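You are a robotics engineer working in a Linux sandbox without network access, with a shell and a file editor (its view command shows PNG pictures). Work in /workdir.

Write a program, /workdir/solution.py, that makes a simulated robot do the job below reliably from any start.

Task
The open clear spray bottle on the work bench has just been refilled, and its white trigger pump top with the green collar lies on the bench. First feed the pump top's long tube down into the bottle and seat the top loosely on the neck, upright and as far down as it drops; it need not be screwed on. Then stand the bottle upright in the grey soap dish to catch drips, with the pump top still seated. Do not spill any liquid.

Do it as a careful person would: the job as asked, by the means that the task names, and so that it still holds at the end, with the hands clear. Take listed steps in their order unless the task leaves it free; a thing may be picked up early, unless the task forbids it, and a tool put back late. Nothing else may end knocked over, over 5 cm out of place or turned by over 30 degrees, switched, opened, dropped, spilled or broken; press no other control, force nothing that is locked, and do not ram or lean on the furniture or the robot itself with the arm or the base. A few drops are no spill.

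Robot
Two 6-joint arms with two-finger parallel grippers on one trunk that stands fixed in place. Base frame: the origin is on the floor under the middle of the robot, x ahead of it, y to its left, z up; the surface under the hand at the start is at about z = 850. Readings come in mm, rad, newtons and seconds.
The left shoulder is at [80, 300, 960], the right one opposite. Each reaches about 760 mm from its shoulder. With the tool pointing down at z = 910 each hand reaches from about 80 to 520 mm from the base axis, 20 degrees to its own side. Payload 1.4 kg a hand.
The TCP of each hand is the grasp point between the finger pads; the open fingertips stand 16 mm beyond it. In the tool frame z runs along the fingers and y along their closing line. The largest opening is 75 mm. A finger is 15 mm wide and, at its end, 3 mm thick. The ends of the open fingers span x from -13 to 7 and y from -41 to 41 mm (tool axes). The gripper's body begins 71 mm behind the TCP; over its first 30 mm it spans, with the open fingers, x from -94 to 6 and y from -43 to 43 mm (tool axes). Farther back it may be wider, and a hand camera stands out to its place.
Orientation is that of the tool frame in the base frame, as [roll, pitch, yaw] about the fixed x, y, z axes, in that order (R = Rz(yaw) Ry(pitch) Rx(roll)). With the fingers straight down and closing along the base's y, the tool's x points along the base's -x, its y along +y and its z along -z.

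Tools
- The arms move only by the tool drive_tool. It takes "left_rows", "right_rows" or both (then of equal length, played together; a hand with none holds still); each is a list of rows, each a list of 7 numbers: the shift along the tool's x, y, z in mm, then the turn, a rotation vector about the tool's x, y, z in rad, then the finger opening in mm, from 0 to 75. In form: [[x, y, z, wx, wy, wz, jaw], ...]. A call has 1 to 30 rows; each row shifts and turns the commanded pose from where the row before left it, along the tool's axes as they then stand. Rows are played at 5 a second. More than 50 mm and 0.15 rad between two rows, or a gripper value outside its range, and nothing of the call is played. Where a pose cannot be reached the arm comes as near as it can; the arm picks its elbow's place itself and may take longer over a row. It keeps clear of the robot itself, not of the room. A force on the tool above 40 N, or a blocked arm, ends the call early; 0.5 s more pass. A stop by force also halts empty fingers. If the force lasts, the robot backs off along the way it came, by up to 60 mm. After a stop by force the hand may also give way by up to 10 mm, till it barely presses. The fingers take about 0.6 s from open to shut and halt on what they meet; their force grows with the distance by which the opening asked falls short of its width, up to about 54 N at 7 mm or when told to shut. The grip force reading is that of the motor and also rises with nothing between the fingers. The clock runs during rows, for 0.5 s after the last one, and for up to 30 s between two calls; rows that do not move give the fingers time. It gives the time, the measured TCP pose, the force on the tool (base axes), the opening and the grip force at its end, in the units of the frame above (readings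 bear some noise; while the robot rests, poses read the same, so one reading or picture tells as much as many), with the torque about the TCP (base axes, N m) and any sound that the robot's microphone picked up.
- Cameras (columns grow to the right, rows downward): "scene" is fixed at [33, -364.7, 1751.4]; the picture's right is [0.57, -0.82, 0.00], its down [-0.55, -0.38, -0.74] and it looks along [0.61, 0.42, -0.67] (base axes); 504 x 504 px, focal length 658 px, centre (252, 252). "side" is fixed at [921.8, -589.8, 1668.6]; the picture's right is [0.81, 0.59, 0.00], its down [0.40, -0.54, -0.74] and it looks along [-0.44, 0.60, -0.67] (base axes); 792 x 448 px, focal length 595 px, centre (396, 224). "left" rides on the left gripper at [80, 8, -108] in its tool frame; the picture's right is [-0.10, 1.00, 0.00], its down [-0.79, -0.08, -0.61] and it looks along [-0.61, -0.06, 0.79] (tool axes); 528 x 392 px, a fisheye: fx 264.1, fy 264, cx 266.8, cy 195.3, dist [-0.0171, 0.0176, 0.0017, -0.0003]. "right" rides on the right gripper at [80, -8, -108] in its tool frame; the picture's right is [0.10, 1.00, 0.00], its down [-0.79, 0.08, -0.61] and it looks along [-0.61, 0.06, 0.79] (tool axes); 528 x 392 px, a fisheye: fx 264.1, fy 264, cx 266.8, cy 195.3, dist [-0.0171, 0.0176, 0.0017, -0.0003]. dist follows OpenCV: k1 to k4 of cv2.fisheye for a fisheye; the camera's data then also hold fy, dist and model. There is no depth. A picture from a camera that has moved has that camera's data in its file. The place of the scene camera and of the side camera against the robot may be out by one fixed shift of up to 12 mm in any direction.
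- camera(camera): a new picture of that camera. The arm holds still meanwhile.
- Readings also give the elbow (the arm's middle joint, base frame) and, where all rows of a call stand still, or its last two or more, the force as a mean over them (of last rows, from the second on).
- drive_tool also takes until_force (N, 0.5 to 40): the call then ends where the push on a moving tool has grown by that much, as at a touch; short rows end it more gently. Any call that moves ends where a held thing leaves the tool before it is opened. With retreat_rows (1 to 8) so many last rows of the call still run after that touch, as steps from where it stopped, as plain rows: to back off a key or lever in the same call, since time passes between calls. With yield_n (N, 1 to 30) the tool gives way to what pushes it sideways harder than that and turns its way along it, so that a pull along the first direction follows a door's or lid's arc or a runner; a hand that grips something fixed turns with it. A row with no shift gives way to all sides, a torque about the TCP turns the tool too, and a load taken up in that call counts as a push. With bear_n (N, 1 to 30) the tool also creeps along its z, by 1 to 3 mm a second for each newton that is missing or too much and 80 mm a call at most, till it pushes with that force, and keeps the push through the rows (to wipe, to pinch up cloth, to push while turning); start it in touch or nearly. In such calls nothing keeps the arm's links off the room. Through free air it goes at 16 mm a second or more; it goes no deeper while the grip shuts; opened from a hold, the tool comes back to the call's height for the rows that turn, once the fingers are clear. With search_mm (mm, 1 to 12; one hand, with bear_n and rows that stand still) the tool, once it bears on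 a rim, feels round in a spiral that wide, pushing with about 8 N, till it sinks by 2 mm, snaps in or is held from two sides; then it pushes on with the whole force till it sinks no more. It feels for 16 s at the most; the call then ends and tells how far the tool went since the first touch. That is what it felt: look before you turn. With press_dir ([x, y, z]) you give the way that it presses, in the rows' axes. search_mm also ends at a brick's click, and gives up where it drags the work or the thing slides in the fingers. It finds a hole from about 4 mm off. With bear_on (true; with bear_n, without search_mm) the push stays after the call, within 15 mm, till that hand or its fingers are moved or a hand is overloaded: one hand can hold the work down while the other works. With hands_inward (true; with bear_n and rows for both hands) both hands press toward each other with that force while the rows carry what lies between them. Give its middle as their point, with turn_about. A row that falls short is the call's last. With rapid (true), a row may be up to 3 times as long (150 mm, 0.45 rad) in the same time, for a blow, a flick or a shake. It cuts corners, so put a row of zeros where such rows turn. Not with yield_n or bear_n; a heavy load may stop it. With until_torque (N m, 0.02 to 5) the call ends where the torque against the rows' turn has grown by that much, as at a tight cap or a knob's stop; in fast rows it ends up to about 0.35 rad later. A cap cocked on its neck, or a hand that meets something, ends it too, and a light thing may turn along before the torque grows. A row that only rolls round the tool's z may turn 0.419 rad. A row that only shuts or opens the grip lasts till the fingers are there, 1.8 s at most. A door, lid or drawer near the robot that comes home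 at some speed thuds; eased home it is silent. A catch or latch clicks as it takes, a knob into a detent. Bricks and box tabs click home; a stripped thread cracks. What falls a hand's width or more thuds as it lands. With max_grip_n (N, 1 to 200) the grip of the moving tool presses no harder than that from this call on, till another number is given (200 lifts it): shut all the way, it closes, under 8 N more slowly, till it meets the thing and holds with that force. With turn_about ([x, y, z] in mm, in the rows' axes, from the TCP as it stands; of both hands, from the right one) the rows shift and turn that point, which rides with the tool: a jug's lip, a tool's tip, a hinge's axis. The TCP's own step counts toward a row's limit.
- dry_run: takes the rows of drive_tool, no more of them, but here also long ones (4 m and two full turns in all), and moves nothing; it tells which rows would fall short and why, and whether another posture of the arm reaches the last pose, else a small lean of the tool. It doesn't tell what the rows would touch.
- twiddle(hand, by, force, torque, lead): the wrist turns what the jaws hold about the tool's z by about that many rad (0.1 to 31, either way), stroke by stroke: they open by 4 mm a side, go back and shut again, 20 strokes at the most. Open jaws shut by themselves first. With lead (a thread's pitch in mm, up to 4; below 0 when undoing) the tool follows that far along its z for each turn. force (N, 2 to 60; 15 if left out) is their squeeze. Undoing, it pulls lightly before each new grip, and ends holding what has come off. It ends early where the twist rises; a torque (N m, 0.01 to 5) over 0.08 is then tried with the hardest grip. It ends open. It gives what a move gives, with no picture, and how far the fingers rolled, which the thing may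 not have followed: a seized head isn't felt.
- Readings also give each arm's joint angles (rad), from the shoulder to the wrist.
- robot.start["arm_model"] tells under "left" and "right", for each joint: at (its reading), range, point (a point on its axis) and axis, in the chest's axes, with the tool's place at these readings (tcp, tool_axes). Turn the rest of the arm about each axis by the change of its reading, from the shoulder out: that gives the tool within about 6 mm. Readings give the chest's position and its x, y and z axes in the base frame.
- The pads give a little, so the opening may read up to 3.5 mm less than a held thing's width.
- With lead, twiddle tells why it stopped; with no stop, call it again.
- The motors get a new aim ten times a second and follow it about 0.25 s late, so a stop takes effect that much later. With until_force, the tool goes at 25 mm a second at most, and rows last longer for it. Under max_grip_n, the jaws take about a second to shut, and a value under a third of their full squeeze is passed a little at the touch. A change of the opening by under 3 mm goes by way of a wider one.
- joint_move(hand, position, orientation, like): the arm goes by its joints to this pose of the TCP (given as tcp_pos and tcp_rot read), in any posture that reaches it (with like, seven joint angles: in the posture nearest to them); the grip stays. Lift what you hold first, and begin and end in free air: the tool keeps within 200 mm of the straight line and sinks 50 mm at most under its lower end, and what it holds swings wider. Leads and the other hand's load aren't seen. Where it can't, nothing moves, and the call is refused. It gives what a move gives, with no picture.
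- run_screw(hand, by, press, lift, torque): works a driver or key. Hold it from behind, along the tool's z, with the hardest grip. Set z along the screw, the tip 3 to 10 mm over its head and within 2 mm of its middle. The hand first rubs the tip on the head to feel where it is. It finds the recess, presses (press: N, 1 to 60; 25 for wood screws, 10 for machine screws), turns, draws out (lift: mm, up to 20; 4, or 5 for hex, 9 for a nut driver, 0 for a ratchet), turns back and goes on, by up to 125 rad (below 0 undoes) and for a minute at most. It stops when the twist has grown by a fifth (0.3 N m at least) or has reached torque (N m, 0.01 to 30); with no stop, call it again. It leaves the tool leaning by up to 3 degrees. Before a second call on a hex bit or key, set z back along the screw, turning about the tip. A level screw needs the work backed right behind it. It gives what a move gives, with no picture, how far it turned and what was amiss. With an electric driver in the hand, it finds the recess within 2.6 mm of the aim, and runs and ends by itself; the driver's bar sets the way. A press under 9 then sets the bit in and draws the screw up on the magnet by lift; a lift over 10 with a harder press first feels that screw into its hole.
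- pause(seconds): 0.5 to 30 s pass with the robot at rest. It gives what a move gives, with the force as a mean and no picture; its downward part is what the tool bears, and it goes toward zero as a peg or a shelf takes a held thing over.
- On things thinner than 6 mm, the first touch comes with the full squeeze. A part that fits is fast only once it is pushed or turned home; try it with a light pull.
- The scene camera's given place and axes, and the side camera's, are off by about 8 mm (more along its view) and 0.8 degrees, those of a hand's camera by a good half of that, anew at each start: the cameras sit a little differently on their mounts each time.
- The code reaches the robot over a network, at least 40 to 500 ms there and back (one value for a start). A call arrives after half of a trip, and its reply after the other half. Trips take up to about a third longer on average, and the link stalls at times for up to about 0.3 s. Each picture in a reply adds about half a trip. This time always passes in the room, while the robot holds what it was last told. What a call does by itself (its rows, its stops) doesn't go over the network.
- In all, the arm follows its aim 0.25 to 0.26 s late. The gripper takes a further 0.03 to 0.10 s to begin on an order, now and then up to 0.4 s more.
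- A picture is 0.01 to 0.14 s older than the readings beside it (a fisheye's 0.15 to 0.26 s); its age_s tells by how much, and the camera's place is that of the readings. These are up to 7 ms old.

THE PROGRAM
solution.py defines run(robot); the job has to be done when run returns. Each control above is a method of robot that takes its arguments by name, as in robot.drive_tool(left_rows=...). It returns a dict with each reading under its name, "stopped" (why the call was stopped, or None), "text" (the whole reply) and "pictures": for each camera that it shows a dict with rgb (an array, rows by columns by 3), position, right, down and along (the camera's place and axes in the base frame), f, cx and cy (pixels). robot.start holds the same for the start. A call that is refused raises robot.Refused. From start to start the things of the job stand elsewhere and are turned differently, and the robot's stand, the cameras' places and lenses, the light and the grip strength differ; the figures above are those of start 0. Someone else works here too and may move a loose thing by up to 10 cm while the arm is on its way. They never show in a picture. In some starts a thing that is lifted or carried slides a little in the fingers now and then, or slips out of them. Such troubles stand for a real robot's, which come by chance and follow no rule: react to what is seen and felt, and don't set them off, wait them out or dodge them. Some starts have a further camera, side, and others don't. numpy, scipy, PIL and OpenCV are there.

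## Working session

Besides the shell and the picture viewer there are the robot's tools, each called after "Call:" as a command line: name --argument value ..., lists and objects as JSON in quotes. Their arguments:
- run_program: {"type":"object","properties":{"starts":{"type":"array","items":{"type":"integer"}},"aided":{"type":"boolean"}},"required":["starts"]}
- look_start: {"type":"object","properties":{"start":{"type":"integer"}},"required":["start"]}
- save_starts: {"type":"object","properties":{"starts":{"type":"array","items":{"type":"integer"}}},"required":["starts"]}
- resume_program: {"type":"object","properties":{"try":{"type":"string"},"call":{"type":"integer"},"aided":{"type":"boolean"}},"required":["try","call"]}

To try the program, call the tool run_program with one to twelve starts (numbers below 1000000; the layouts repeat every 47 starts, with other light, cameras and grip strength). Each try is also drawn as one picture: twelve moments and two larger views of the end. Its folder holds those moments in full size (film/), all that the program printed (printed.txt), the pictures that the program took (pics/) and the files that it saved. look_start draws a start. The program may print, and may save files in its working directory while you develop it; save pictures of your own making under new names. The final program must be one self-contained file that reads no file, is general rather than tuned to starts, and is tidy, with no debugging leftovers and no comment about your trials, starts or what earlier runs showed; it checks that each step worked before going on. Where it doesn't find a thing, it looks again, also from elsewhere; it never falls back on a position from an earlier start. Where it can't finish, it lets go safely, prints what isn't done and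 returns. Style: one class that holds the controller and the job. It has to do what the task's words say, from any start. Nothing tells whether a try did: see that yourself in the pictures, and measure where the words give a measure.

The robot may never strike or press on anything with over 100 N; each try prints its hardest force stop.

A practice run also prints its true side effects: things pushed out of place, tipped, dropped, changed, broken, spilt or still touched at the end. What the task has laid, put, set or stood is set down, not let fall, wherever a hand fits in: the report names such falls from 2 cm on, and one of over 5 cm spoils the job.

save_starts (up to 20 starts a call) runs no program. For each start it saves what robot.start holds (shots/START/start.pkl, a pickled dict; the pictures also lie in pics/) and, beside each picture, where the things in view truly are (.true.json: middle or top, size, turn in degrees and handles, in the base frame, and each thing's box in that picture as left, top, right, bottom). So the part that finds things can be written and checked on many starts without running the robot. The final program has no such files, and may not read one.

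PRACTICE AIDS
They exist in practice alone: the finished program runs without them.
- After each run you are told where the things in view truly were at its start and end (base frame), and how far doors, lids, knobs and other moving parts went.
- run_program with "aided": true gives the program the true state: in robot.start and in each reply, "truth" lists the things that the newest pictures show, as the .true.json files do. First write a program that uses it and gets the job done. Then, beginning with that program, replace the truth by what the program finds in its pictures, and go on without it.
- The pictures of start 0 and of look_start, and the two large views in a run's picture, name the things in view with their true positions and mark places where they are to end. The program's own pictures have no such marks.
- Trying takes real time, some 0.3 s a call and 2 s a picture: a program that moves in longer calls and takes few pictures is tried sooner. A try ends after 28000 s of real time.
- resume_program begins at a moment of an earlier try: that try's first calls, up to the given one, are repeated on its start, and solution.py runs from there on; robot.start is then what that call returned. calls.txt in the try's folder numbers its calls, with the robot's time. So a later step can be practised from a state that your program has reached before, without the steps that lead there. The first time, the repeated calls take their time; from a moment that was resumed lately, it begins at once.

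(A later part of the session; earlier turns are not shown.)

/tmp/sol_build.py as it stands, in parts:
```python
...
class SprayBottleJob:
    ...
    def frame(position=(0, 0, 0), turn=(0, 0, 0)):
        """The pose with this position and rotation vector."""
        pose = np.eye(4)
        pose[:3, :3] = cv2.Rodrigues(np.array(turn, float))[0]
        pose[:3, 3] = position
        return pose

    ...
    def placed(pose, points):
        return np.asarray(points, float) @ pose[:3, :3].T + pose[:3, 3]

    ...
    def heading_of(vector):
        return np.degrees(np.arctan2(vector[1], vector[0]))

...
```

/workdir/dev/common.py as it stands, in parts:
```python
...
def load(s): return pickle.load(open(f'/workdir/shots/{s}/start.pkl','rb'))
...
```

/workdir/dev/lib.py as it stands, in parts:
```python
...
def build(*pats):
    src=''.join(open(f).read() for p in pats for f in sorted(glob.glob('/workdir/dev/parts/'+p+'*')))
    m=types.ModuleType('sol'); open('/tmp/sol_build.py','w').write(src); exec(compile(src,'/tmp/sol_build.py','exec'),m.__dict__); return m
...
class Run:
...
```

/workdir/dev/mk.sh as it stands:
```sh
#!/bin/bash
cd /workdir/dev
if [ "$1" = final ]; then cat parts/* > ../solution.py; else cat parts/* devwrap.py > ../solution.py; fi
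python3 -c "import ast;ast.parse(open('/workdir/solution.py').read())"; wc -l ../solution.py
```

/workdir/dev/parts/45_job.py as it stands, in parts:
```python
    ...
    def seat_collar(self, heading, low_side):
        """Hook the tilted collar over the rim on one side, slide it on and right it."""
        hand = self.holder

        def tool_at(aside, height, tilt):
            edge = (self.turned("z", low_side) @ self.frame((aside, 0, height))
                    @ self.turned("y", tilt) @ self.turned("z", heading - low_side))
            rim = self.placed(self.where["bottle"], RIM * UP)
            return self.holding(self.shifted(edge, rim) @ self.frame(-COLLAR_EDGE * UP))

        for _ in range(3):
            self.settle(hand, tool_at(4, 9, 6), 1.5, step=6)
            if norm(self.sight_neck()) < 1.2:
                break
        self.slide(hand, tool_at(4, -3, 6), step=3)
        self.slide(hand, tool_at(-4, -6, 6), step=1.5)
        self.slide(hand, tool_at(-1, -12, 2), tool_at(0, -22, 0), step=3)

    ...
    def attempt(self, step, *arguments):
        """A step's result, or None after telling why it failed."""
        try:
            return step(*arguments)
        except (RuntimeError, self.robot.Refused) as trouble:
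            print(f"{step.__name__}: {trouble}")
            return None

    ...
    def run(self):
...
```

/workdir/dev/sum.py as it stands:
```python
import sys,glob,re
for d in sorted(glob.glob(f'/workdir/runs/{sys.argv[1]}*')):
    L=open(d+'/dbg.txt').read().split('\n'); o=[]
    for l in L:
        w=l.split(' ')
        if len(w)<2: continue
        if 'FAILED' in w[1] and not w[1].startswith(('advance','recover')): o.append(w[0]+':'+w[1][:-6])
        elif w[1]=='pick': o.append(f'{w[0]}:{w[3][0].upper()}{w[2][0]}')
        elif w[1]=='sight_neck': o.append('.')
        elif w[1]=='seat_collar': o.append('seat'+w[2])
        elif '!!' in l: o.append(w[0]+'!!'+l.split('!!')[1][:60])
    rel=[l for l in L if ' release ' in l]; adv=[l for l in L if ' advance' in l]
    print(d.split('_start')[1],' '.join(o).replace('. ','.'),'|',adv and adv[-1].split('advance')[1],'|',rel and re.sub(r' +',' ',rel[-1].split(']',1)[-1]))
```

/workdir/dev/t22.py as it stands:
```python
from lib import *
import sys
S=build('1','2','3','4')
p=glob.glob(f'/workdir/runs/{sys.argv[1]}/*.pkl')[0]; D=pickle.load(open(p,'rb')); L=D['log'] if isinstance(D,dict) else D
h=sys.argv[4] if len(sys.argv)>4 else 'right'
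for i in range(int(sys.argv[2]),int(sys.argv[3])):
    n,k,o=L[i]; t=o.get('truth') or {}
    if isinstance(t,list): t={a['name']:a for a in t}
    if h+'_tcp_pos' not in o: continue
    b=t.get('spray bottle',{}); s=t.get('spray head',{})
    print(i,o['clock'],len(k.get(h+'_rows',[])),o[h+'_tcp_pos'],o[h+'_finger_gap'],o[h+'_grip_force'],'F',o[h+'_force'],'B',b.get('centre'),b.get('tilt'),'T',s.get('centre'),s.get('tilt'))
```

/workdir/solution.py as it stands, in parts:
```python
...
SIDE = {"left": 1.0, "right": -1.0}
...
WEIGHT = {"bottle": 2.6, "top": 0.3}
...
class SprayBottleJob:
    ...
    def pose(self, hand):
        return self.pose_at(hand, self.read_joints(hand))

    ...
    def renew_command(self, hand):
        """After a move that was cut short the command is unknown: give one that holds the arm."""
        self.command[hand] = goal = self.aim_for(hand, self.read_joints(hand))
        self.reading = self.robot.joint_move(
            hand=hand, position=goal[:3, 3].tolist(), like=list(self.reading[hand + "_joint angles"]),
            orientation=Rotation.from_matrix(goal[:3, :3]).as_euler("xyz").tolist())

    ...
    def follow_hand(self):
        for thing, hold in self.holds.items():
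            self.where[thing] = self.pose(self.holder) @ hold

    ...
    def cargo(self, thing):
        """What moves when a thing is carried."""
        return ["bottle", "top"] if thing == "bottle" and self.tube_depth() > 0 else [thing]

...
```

View /workdir/runs/021_start3/film.png

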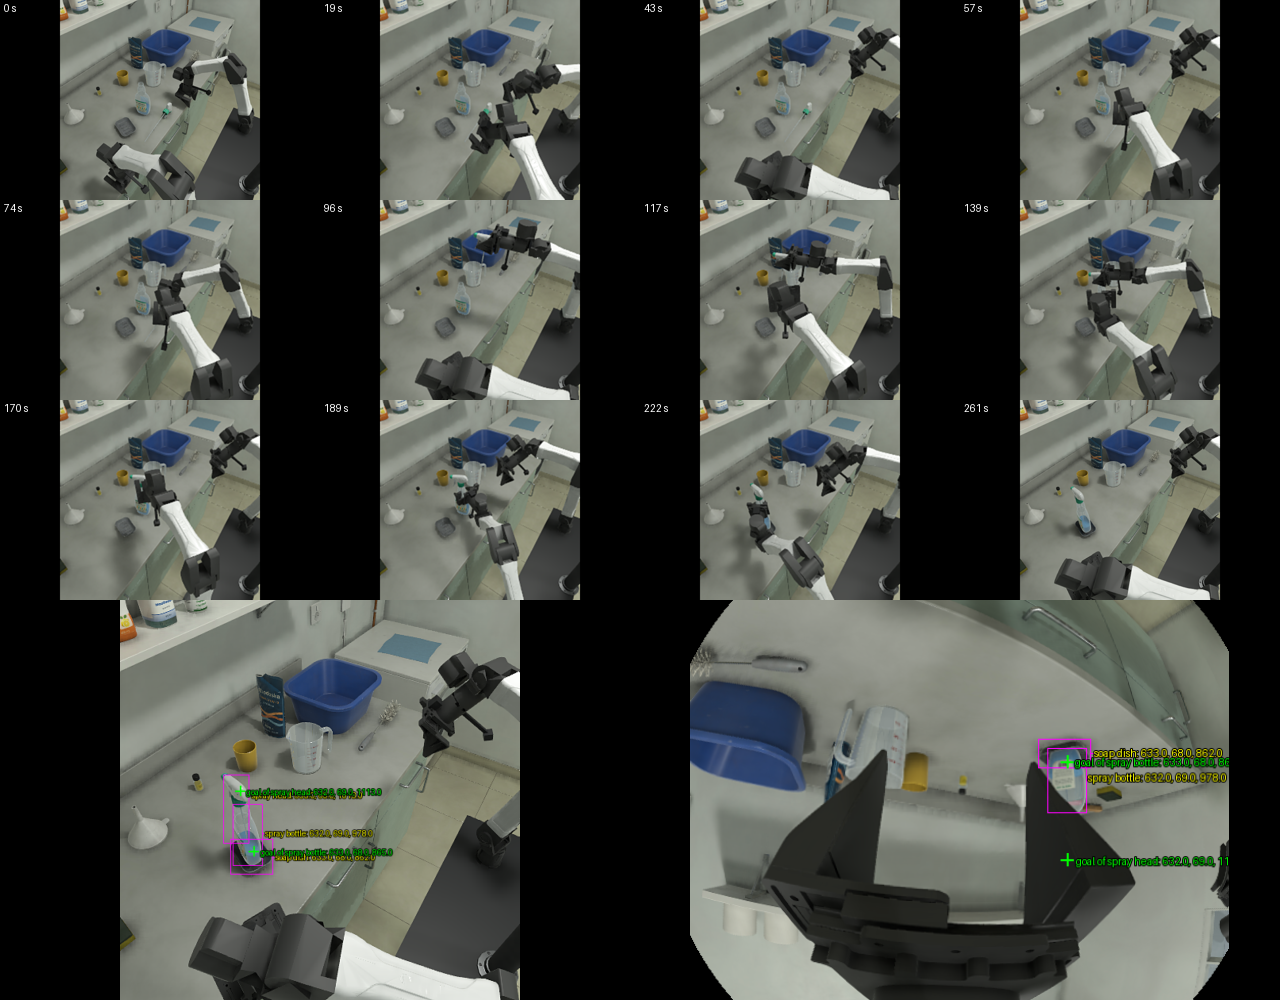

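```bash
cd /workdir/dev; for s in 6 20 21; do echo == $s; grep -E "sight_neck|seat_collar|plan_feed" ../runs/021_start$s/dbg.txt | sed 's/TRUE bottle//; s/  */ /g' | cut -c1-150; done; cat t24.py
```

```text
== 6
42 plan_feeding right [ 0. 20.2 13. ]
85 plan_feeding right [16. 27. 13.]
109 plan_feeding right [16. 27. 13.]
152 sight_neck [ 2.5 -0.5 0. ] est [ -1. 5.3 255.5] [596. -29. 850.] tilt 0 top-b [ -2.6 5.9 252.9] tilt 9
156 sight_neck [ 0.9 -1.3 0. ] est [ 0.9 5.7 257.5] [596. -29. 850.] tilt 0 top-b [ -1.4 6.5 254.9] tilt 9
160 sight_neck [ 0.2 -0.4 0. ] est [ 2.4 5.9 259.4] [596. -29. 850.] tilt 0 top-b [ 0.2 6.3 256.8] tilt 9
163 seat_collar 203.8 [596. -29. 850.] tilt 0 top-b [ 0.9 0.9 249.2] tilt 1
170 sight_neck [0.1 0.8 0. ] est [ 1.6 -5.6 258.2] [596. -29. 850.] tilt 0 top-b [ 0. -4.3 255.4] tilt 5
173 seat_collar 204.1 [597. -29. 850.] tilt 0 top-b [ 1.4 -0.5 249.1] tilt 0
184 sight_neck [-1.9 0.5 0. ] est [ 4.5 4.7 257.7] [596. -29. 850.] tilt 0 top-b [ 2.2 4.7 255.1] tilt 8
190 sight_neck [-0.6 0.8 0. ] est [ 3.2 3.9 257.7] [596. -29. 850.] tilt 0 top-b [ 0.7 4.4 254.8] tilt 8
193 seat_collar 204.7 [596. -29. 850.] tilt 0 top-b [ -1.4 1.3 248.8] tilt 3
200 sight_neck [ 1.4 -1.2 0. ] est [ 0.1 -5.3 257.4] [596. -29. 850.] tilt 0 top-b [ -1.7 -4.2 254.5] tilt 5
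204 sight_neck [1.5 0.8 0. ] est [ -0.4 -7. 258.5] [596. -29. 850.] tilt 0 top-b [ -1.1 -5.8 256.4] tilt 4
209 sight_neck [-1.5 -0. 0. ] est [ 3.2 -6.2 258.9] [596. -29. 850.] tilt 0 top-b [ 1.1 -5.2 256.9] tilt 5
212 seat_collar 203.4 [598. -28. 850.] tilt 1 top-b [ 0.7 -2.5 250.5] tilt 3
224 sight_neck [-0.3 1.1 0. ] est [ 2.6 4.4 258.5] [597. -29. 850.] tilt 0 top-b [ -0.1 5. 255.8] tilt 7
227 seat_collar 203.5 [596. -29. 850.] tilt 0 top-b [ -1.2 1.6 249.7] tilt 4
234 sight_neck [ 1.5 -1.1 0. ] est [ 0.6 -5.1 259.4] [597. -29. 850.] tilt 0 top-b [ -1.7 -3.4 256.6] tilt 5
237 sight_neck [0.1 0.3 0. ] est [ 0.7 -5.9 259. ] [597. -29. 850.] tilt 0 top-b [ -1.5 -4.4 256.7] tilt 5
240 seat_collar 219.8 [597. -28. 850.] tilt 0 top-b [ 0. 0.5 233.1] tilt 0
== 20
42 plan_feeding right [16. 26.3 13. ]
63 plan_feeding right [16. 26.3 13. ]
97 sight_neck [-2.5 0.6 0. ] est [ 7.4 -4.2 258. ] [592. -38. 850.] tilt 0 top-b [ 5.5 -2.3 255.6] tilt 5
103 sight_neck [-0.6 2.4 0. ] est [ 5.1 -5.6 255.4] [592. -38. 850.] tilt 0 top-b [ 4.2 -3.7 251.7] tilt 5
106 sight_neck [0.2 0.8 0. ] est [ 5.6 -3.9 259.4] [592. -38. 850.] tilt 0 top-b [ 4.3 -1.5 256.2] tilt 5
109 seat_collar 202.4 [593. -37. 850.] tilt 1 top-b [ 1.7 2.5 250.5] tilt 5
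115 sight_neck [ 0.4 -1.2 0. ] est [ -5.3 1.4 258.2] [592. -38. 850.] tilt 0 top-b [ -6. 2.6 254.9] tilt 7
117 sight_neck [-0.7 -0.5 0. ] est [ -4.6 1.9 258.2] [592. -38. 850.] tilt 0 top-b [ -6. 2.6 254.9] tilt 7
120 seat_collar 219.6 [592. -38. 850.] tilt 1 top-b [ -0.8 0.9 233.8] tilt 1
== 21
42 plan_feeding right [24. 20.4 13. ]
58 plan_feeding right [32. 20.4 13. ]
94 sight_neck [2.7 2.2 0. ] est [ 3.8 -4.1 258.5] [671. -75. 850.] tilt 0 top-b [ 2.4 -0.7 256.8] tilt 6
97 sight_neck [0. 0. 0.] est [ 6.8 -1.7 258.2] [671. -75. 850.] tilt 0 top-b [ 5.7 1.6 256.3] tilt 6
100 seat_collar 203.9 [670. -75. 850.] tilt 0 top-b [ 1. 0.2 250.3] tilt 4
106 sight_neck [ 0.2 -0.4 0. ] est [ -3.8 -3.7 257.1] [671. -75. 850.] tilt 0 top-b [ -4.9 -1.1 254.4] tilt 6
109 seat_collar 219.9 [672. -73. 850.] tilt 1 top-b [ -0.3 0.7 233.3] tilt 1
from lib import *
import sys
S=build('1','2','3','4'); R=Run(S,sys.argv[1])
ims=[]
for i in map(int,sys.argv[2:]):
    v=R.view(i); b=v['true']['bottle']; c=b[:3,3]+[0,0,235]
    u=(np.array([527,391])-R.j.project(v,c))*3
    im=cv2.resize(v['rgb'],None,fx=3,fy=3,interpolation=cv2.INTER_CUBIC)[::-1,::-1].copy()
    a=label(cv2.getRectSubPix(im,(420,520),tuple(map(float,u))),i)
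    m=R.j.maps(v); t=np.dstack([np.uint8(np.clip(80+m['tint']*1200,0,255))]*3)
    im=cv2.resize(t,None,fx=3,fy=3,interpolation=cv2.INTER_CUBIC)[::-1,::-1].copy()
    ims.append(np.vstack([a,cv2.getRectSubPix(im,(420,520),tuple(map(float,u)))]))
Image.fromarray(np.hstack(ims)).save('/tmp/a.png')
```

```bash
cd /workdir/dev; cat > t31.py <<'E'
# collar edge centre against the rim, in (along, across, up) for each step of seat_collar
from lib import *
import sys
S=build('1','2','3','4'); J=S.SprayBottleJob
def true_top(t):
    if not all(k in t for k in ('spray nozzle','trigger','spray head')): return None
    x=np.array(t['spray nozzle']['axis']); y=np.array(t['trigger']['axis'])
    loc=np.array([[0,0,0],[40.6,0,120.3],[29.9,0,112.2],[47.6,0,120.3]])
    w=np.array([t['spray head']['centre'],t['spray nozzle']['pivot'],t['trigger']['pivot'],t['spray nozzle']['centre']])
    R=Rot.align_vectors(np.vstack([w-w.mean(0),100*x,100*y]),np.vstack([loc-loc.mean(0),[100,0,0],[0,100,0]]))[0]
    return J.frame(w.mean(0)+R.apply([0,0,79.5]-loc.mean(0)),R.as_rotvec())
if __name__=='__main__':
  for d in sorted(sum([glob.glob(f'/workdir/runs/{a}*') for a in sys.argv[1:]],[])):
    L=pickle.load(open(d+'/dev.pkl','rb'))['log']
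    for l in open(d+'/dbg.txt'):
        w=l.split()
        if len(w)<3 or w[1]!='seat_collar': continue
        i=int(w[0]); b=L[i-3][2]['truth'].get('spray bottle'); 
        if not b: continue
        B=J.frame(b['centre'][:2]+[1088],(0,0,np.radians(b['yaw']))); o=[]; sg=None
        h='right' if 'right_rows' in L[i][1] else 'left'
        for k in (i-4,i-3,i-2,i-1,i):
            T=true_top(L[k][2]['truth'])
            if T is None:
                if k>i-3: o.append('?')
                continue
            if k==i-3 and o: continue
            X=np.linalg.inv(B)@T; p=J.placed(X,[0,0,-11.5]); sg=sg or np.sign(p[0])
            o.append('%4.1f %4.1f %5.1f /%2.0f %2.0f'%(p[0]*sg,p[1]*sg,p[2],*np.degrees(X[:2,2])*sg))
        R=Rot.from_euler('xyz',L[i][2][h+'_tcp_rot']).as_matrix()
        print(d[-11:].split('_')[-1][5:].rjust(3),'OK' if float(w[2])>213 else '--','%4.0f'%((J.heading_of(R[:,2])-b['yaw']+(0 if sg==1 else 180)+180)%360-180),' | '.join(o))
E
python3 t31.py 015 021
```

```text
  1 OK  -34  3.3  1.0  14.2 / 7  1 |  2.9  1.1   2.0 / 6  1 | -1.4  1.9  -1.8 / 6  1 | -2.2  2.8 -12.2 / 0  0
 11 OK    8  3.5 -0.0   7.1 / 7  1 |  3.9 -0.9  -0.9 / 6  1 | -2.9 -2.2   0.2 / 5  1 | -2.2 -2.0 -16.4 / 0  0
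 12 OK  -62  5.8  0.8  12.1 / 6  0 |  4.1 -0.2   2.1 / 6 -0 | -2.1 -1.5  -5.4 / 6 -0 | -1.0  1.2 -16.2 / 0  0
 13 OK   43  5.6  1.4   9.8 / 6  0 |  4.9  1.0  -1.0 / 6 -0 | -0.6 -0.3  -2.9 / 5 -0 | -1.0 -0.3 -16.5 /-0  0
 14 --   94  3.3  1.8   6.1 / 6 -3 |  4.3  0.1  -0.4 / 6 -3 |  2.8  0.5  -0.6 / 6 -4 |  2.8  0.0   0.3 /-0 -4
 14 OK  -86  5.3  0.3   5.0 / 7 -1 |  3.7 -0.6  -1.0 / 7 -0 | -2.2 -0.3  -7.6 / 7 -0 | -4.2 -2.3 -16.0 / 0 -0
  2 OK  -64  3.8  0.5   7.8 / 5  2 |  3.4 -0.2  -0.8 / 5  3 | -1.6 -0.3  -7.4 / 5  3 | -4.4  1.7 -16.0 /-0  1
235 --  -49  3.6 -0.7   9.3 / 6  0 |  3.9 -0.4   0.1 / 6  0 |  2.4  1.5  -1.0 / 5  1 |  1.6  3.3   0.6 /-2  3
235 --  130  3.3  0.3   7.1 / 6  0 |  2.8 -0.6   9.4 / 7 -1 | -2.7  3.6   1.1 / 7 -1 | -3.1  3.1   1.3 / 3 -3
235 OK  -45  4.8 -1.2   9.7 / 6  0 |  4.3 -2.2  -0.5 / 6  1 |  2.5 -0.5  -1.2 / 6  2 | -2.1 -0.5 -16.3 /-0  0
  5 OK   85  3.5  1.4   6.8 / 6 -1 |  2.5  1.5  -0.2 / 6 -2 |  1.1  1.8  -0.7 / 5 -3 | -2.4  0.1 -16.4 /-0  0
 74 OK  -79  3.7 -1.9   9.1 / 6  1 |  4.1 -0.9   1.0 / 6  1 |  0.1 -0.7  -2.5 / 5  1 |  0.2 -1.6 -16.5 /-0 -0
  9 OK   36  0.6  0.9   7.9 / 5 -0 |  4.9  0.9  -0.5 / 4 -1 | -0.5 -2.7  -0.2 / 4 -2 | -1.2 -0.3 -16.5 /-0  0
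 12 OK  -49  2.6 -1.0   9.1 / 6  1 |  3.6 -1.0  -0.9 / 6  1 | -1.1 -0.4  -5.5 / 6  1 | -0.0  0.8 -15.8 / 0  1
 16 OK  -65  5.0 -1.2   9.4 / 8 -3 |  4.7 -1.1  -1.0 / 8 -3 | -0.5  0.6  -8.2 / 8 -3 |  0.9 -0.0 -16.2 / 1  0
 20 --   46  3.6 -0.0   6.7 / 5 -0 |  3.2  1.8  -0.4 / 4 -1 |  0.2  2.1   0.2 / 3 -1 |  2.2  4.9   1.0 /-4 -3
 20 OK -134  5.2 -0.5   5.5 / 7 -0 |  6.9 -0.9  -1.0 / 7 -0 | -1.3 -1.6  -8.0 / 7 -0 |  0.8 -0.5 -15.7 / 1 -0
 21 --   10  4.7  0.9   6.8 / 6  1 |  5.8  1.8  -1.0 / 5  0 | -0.4  0.1  -0.8 / 5  0 |  0.8  0.4   0.9 /-4 -1
 21 OK -170  3.8  0.5   4.9 / 6  0 |  4.6  0.4   3.4 / 7  0 | -2.8 -2.4  -5.1 / 6  0 | -1.0 -2.5 -16.2 / 0 -1
 23 OK  146 ? | ? | ?
 24 OK  -54  3.8 -0.3   5.6 / 6  3 |  4.6  0.0  -0.5 / 5  3 |  0.6  1.4  -1.5 / 4  4 | -0.8  2.4 -16.1 / 0  1
  3 OK   14  2.6  1.7   4.9 / 5 -0 |  3.2  1.5  -0.2 / 3 -0 | -4.7  0.3 -12.1 / 5 -0 | -3.7 -0.1 -15.9 /-1 -0
  6 --  -60  4.7  0.5   7.4 / 8 -3 |  2.5 -0.8  -1.4 / 8 -2 |  0.0 -0.7  -2.5 / 8 -2 |  0.8 -1.0  -0.3 / 0  1
  6 --  120  3.6 -0.4   6.0 / 4  3 |  6.0 -0.9  -0.0 / 4  3 |  1.2  1.3  -0.9 / 4  2 |  0.5  2.4  -0.4 /-0  0
  6 --  -59  3.0 -0.5   5.4 / 7 -0 |  2.4  0.3  -0.7 / 7  0 |  1.5  1.3  -1.0 / 7  1 |  1.2  0.8  -0.7 / 0  3
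  6 --  120  4.2  1.2   7.5 / 5  0 |  4.8  0.9  -0.6 / 5 -1 |  1.6  1.7  -0.1 / 5 -1 |  1.3  3.4   1.1 / 0 -3
  6 --  -59  3.6  0.2   6.4 / 7  0 |  3.6  0.9  -1.2 / 6  1 |  3.1  0.8  -1.3 / 6  2 |  1.6  1.5   0.2 /-0  4
  6 OK  121  3.5 -1.3   7.2 / 5 -0 |  4.5 -0.0  -0.6 / 5 -1 | -2.1  1.7  -7.3 / 5 -1 | -1.5 -0.0 -16.4 /-0 -0
 88 OK   68  3.5  0.5   9.0 / 6  1 |  3.5 -0.2  -1.1 / 6  1 | -1.1 -0.3  -4.5 / 7  0 | -0.6 -1.4 -16.4 /-0 -0
  9 OK   36  2.5  0.9   8.0 / 5  0 |  4.4  1.7  -0.6 / 4 -0 |  0.6 -0.6  -1.2 / 3 -1 | -2.0 -1.0 -16.2 /-0  0
```

```bash
cd /workdir/dev; sed -i 's/tool_at(-4, -6, 6), step=1.5/tool_at(-6, -6, 7), step=1.5/; s/tool_at(4, 9, 6), 1.5/tool_at(4, 9, 7), 1.5/; s/tool_at(4, -3, 6), step=3/tool_at(4, -3, 7), step=3/' parts/45_job.py; cat > mkresume.py <<'E'
# mkresume.py RUN PICKCALL THING HAND : solution that resumes with the job's state as after that pick
from lib import *
import sys,zlib,base64,subprocess
S=build('1','2','3','4'); R=Run(S,sys.argv[1]); i=int(sys.argv[2]); th,h=sys.argv[3:5]; j=R.j
W={}
for f in R.fits:
    if max(f[2])<=i and f[-1]>.6: W['top' if f[1]=='cap' else f[1]]=f[5]
j.where=W; j.reading=R.log[i][2]; T=j.pose(h)
st=dict(R.state,where=W,holder=h,held=th,holds={p:np.linalg.inv(T)@W[p] for p in j.cargo(th)},grip=np.linalg.inv(W[th])@T,taken_from=W[th],jaw={k:0 if k==h else 75. for k in S.SIDE})
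st['load']={k:sum(S.WEIGHT[p] for p in st['holds'])*(k==h) for k in S.SIDE}
subprocess.run('./mk.sh')
open('/workdir/solution.py','a').write(f'''
def experiment(j):
    import zlib,base64
    j.__dict__.update(_pickle.loads(zlib.decompress(base64.b64decode({base64.b64encode(zlib.compress(pickle.dumps(st)))!r}))))
    j.prepare=lambda:([j.renew_command(h) for h in SIDE],j.follow_hand(),j.attempt(j.place_{th}))
    j.run()
''')
E
python3 mkresume.py 015_start3 60 top right
```

```text
1533 ../solution.py
```

Call:
resume_program --try "015_start3" --call 62 --aided true

```text
start 3: the program ran to its end; ended at 290 s after 141 calls; force stops 0; side effects: none; picture: runs/022_start3/film.png
truly, at the start (base frame, mm): spray head middle [487.0, -55.0, 883.0], turned -91.0 degrees; spray bottle middle [625.0, -91.0, 969.0], turned -170.0 degrees; soap dish middle [633.0, 68.0, 862.0], turned -22.0 degrees; spray nozzle middle [486.0, -182.0, 859.0], turned to 90.0 degrees (shut 0.0, open 90.0); trigger middle [486.0, -148.0, 868.0], turned to -0.0 degrees (shut 0.0, open 19.0); left bench drawer middle [621.0, 407.0, 712.0], slid to 0.0 (shut 0.0, open 340.0); middle bench drawer middle [621.0, -120.0, 712.0], slid to 0.0 (shut 0.0, open 340.0); measuring jug middle [728.0, -370.0, 922.0], turned -120.0 degrees; scouring sponge middle [750.0, 450.0, 865.0]; bottle brush middle [613.0, -700.0, 882.0], turned -88.0 degrees; right bench drawer middle [621.0, -647.0, 712.0], slid to 0.0 (shut 0.0, open 340.0)
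truly, at the end (base frame, mm): spray head middle [634.0, 69.0, 1013.0], turned -28.0 degrees; spray bottle middle [633.0, 69.0, 978.0], turned 153.0 degrees; soap dish middle [633.0, 68.0, 862.0], turned -22.0 degrees
truly, parts that move: spray nozzle turns from 0 (shut) to 90 (open) degrees: 90 at the start, 90 to 90 on the way, 90 at the end; trigger turns from 0 (shut) to 19 (open) degrees: -0 at the start, -0 to -0 on the way, -0 at the end; left bench drawer slides from 0 (shut) to 340 (open) mm: 0 at the start, 0 to 0 on the way, 0 at the end; middle bench drawer slides from 0 (shut) to 340 (open) mm: 0 at the start, 0 to 0 on the way, 0 at the end; right bench drawer slides from 0 (shut) to 340 (open) mm: 0 at the start, 0 to 0 on the way, 0 at the end; utility room light switch turns from -7 (shut) to 7 (open) degrees: 7 at the start, 7 to 7 on the way, 7 at the end
```

```bash
cd /workdir/dev; head -16 ../runs/022_start3/dbg.txt | cut -c1-150; python3 t22.py 022_start3 0 18 right | sed 's/F .* T/T/'; python3 mkresume.py 015_start6 99 top right
```

```text
3 lift 110 err -0.1 1.8 -0.6 / 10 -57 2
5 check_hold [-5.5  0.5 -7.1] [ -2.6  49.9 -13.4] err 1.6 -3.6 -2.2 / 1 -0 -0  q 0.32 0.33 0.32 0.38 0.26 0.46 0.32 0.48 0.36 0.43 0.41 0.36 0.33
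7 lift 110 err 1.5 -3.8 -2.2 / 1 -0 -0
10 lower -0.9 TRUE bottle [625. -91. 850.] tilt 0 top-b [-127.4 -115.1   48.4] tilt 79
17 lift 110 err 1.8 -5.3 1.1 / 1 -1 -0
21 locate bottle True [621.9 -91.6 851.5] err -3.1 -0.6 1.5 / 5 q 0.69
23 locate bottle True [618.9 -89.8 853.2] err -6.1 1.2 3.2 / 4 q 0.64
24 lift 110 err 5.4 1.1 2.6 / 1 -1 1
26 check_hold [ 2.5  0.2 -9.6] [  0.1  -6.3 -16.6] err 2.1 0.1 1.0 / 0 1 -4  q 0.67
26 plan_feeding right [ 8.  20.6 13. ]
31 confirm bottle err -6.2 1.7 3.2 / 4 moved 1.6 q 0.65 0.64
31 check_hold [  2.8   0.4 -15.4] [  0.5  -2.  -17.2] err 2.9 -0.0 -0.0 / 1 1 -6 tip [-28.5  -8.9  29.2] q 0.62 0.62 0.62 0.41 0.33 0.34 0.38 0.35 0.2
36 confirm bottle err -6.2 1.7 3.2 / 4 moved 2.0 q 0.64
36 check_hold [  3.1   0.6 -16. ] [  0.2  -1.7 -17.7] err 2.5 -1.2 -0.0 / 0 1 -6 tip [-6.1 -0.6 17.5] q 0.61 0.43 0.62 0.40 0.40 0.35 0.36 0.36 0.26 0
42 confirm bottle err -6.2 1.7 3.2 / 4 moved 2.6 q 0.62
42 check_hold [  3.1   0.4 -16.2] [  0.3  -2.  -18.4] err 2.6 -2.4 0.2 / 0 1 -7 tip [-3.1  2.2 12.5] q 0.61 0.45 0.49 0.38 0.39 0.28 0.37 0.30 0.24 0.
0 80.2 0 [487.6, -131.9, 952.5] 32.8 18.2 T [481.0, -82.0, 1018.0] 137
1 81.1 0 [487.6, -131.9, 952.6] 32.8 18.5 T [481.0, -82.0, 1018.0] 137
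2 82.0 0 [487.2, -131.9, 952.0] 32.8 18.3 T [480.0, -82.0, 1018.0] 137
3 83.1 2 [487.1, -132.0, 952.2] 32.4 18.1 T [480.0, -82.0, 1018.0] 137
6 88.0 0 [487.1, -132.0, 952.2] 32.4 17.7 T [480.0, -82.0, 1018.0] 137
7 89.0 2 [487.2, -132.0, 952.2] 32.4 18.4 T [480.0, -82.0, 1018.0] 137
8 93.5 19 [500.4, -206.9, 946.9] 32.0 16.1 T [475.0, -129.0, 938.0] 80
9 95.6 7 [500.2, -208.0, 909.8] 32.0 17.1 T [475.0, -130.0, 899.0] 80
10 97.7 7 [500.7, -208.9, 893.9] 32.0 16.8 T [475.0, -131.0, 884.0] 79
11 98.8 2 [500.8, -209.2, 894.3] 32.0 16.6 T [475.0, -131.0, 884.0] 79
12 99.9 2 [500.8, -209.1, 894.4] 40.3 0.0 T [476.0, -131.0, 883.0] 79
13 105.2 23 [502.8, -208.1, 891.8] 40.3 0.0 T [476.0, -131.0, 883.0] 79
14 106.9 2 [501.8, -207.9, 891.9] 32.0 14.7 T [476.0, -131.0, 884.0] 79
15 108.0 2 [502.2, -207.4, 892.4] 32.0 14.6 T [477.0, -131.0, 884.0] 79
16 110.4 9 [501.8, -207.2, 949.7] 32.0 15.1 T [476.0, -131.0, 941.0] 80
17 111.5 2 [502.4, -208.0, 955.2] 32.0 14.8 T [477.0, -130.0, 946.0] 80
1533 ../solution.py
```

Call:
resume_program --try "015_start6" --call 101 --aided true

```text
start 6: the program ran to its end; ended at 325 s after 149 calls; force stops 0; side effects: none; picture: runs/023_start6/film.png
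truly, at the start (base frame, mm): spray head middle [499.0, -56.0, 883.0], turned -91.0 degrees; spray bottle middle [584.0, -107.0, 969.0], turned -132.0 degrees; soap dish middle [625.0, 131.0, 862.0], turned -9.0 degrees; spray nozzle middle [498.0, -183.0, 859.0], turned to 90.0 degrees (shut 0.0, open 90.0); trigger middle [498.0, -149.0, 868.0], turned to -0.0 degrees (shut 0.0, open 19.0); left bench drawer middle [521.0, 307.0, 712.0], slid to 0.0 (shut 0.0, open 340.0); middle bench drawer middle [521.0, -220.0, 712.0], slid to 0.0 (shut 0.0, open 340.0); scouring sponge middle [650.0, 350.0, 865.0]; measuring jug middle [740.0, -372.0, 922.0], turned -120.0 degrees; bar of soap middle [810.0, 310.0, 865.0], turned -75.0 degrees; nail brush middle [810.0, 450.0, 867.0], turned -70.0 degrees; bottle brush middle [625.0, -701.0, 882.0], turned -88.0 degrees
truly, at the end (base frame, mm): spray head middle [629.0, 137.0, 1013.0], turned 90.0 degrees; spray bottle middle [629.0, 136.0, 978.0], turned -14.0 degrees; soap dish middle [625.0, 131.0, 862.0], turned -9.0 degrees; spray nozzle middle [629.0, 184.0, 1134.0], turned to 90.0 degrees (shut 0.0, open 90.0); trigger middle [629.0, 170.0, 1102.0], turned to -0.0 degrees (shut 0.0, open 19.0); scouring sponge middle [650.0, 350.0, 865.0]
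truly, parts that move: spray nozzle turns from 0 (shut) to 90 (open) degrees: 90 at the start, 90 to 90 on the way, 90 at the end; trigger turns from 0 (shut) to 19 (open) degrees: -0 at the start, -0 to -0 on the way, -0 at the end; left bench drawer slides from 0 (shut) to 340 (open) mm: 0 at the start, 0 to 0 on the way, 0 at the end; middle bench drawer slides from 0 (shut) to 340 (open) mm: 0 at the start, 0 to 0 on the way, 0 at the end; soap dispenser pump slides from 0 (shut) to 13 (open) mm: -0 at the start, -0 to -0 on the way, -0 at the end; utility room light switch turns from -7 (shut) to 7 (open) degrees: 7 at the start, 7 to 7 on the way, 7 at the end; bathroom light switch turns from -7 (shut) to 7 (open) degrees: 7 at the start, 7 to 7 on the way, 7 at the end
```

```bash
cd /workdir/dev; cat > tips.sh <<'E'
for d in /workdir/runs/$1*; do echo -n "${d##*start}:"; grep -o "tip \[[^]]*\]" $d/dbg.txt | tr -d '[]' | awk '$4>0 && $4<13 {printf " (%.0f,%.0f,%.0f)",$2,$3,$4}'; echo -n "  "; done; echo
E
bash tips.sh 02; python3 sum.py 023; head -9 ../runs/023_start6/dbg.txt | cut -c1-120; ./mk.sh
```

```text
12:  9:  12: (-3,-2,9)  16: (-1,-3,9)  20: (-1,-3,11) (-0,-2,5)  21:  23:  24: (-3,1,7)  3: (-12,-2,10) (-2,2,6)  6: (-4,2,8) (-2,-1,1)  88:  9:  3: (-3,2,12)  6: (-7,6,5)  
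6 ...seat220.1 105:Lb |  True t=317.6 |  tilt 0 top-b [ -0.3 0.7 234. ] tilt 0 in dish [3.2 5.6 9. ] -5
3 lift 110 err -0.8 1.4 -2.5 / 13 -51 4
5 check_hold [-4.7 -1.  -6.6] [ -4.   44.2 -15.6] err 0.9 -2.9 -2.5 / 2 0 1  q 0.34 0.38 0.34 0.46 0.26 0.39 0.25 0.50 0
7 lift 110 err 1.0 -2.9 -2.4 / 2 0 1
10 lower -0.6 TRUE bottle [593. -31. 850.] tilt 0 top-b [-127.   -53.5   48.1] tilt 79
17 lift 110 err 2.4 -6.9 1.2 / 0 -1 4
21 locate bottle True [589.6 -31.7 847.5] err -3.4 -0.7 -2.5 / -4 q 0.74
23 locate bottle True [589.3 -32.2 848.7] err -3.7 -1.2 -1.3 / -4 q 0.73
24 lift 110 err 8.4 -3.6 2.2 / 1 -4 6
26 check_hold [ 3.  -0.4 -6.7] [ 0.1 -2.9 -9.9] err 4.7 -2.7 0.2 / -1 1 8  q 0.71
1533 ../solution.py
```

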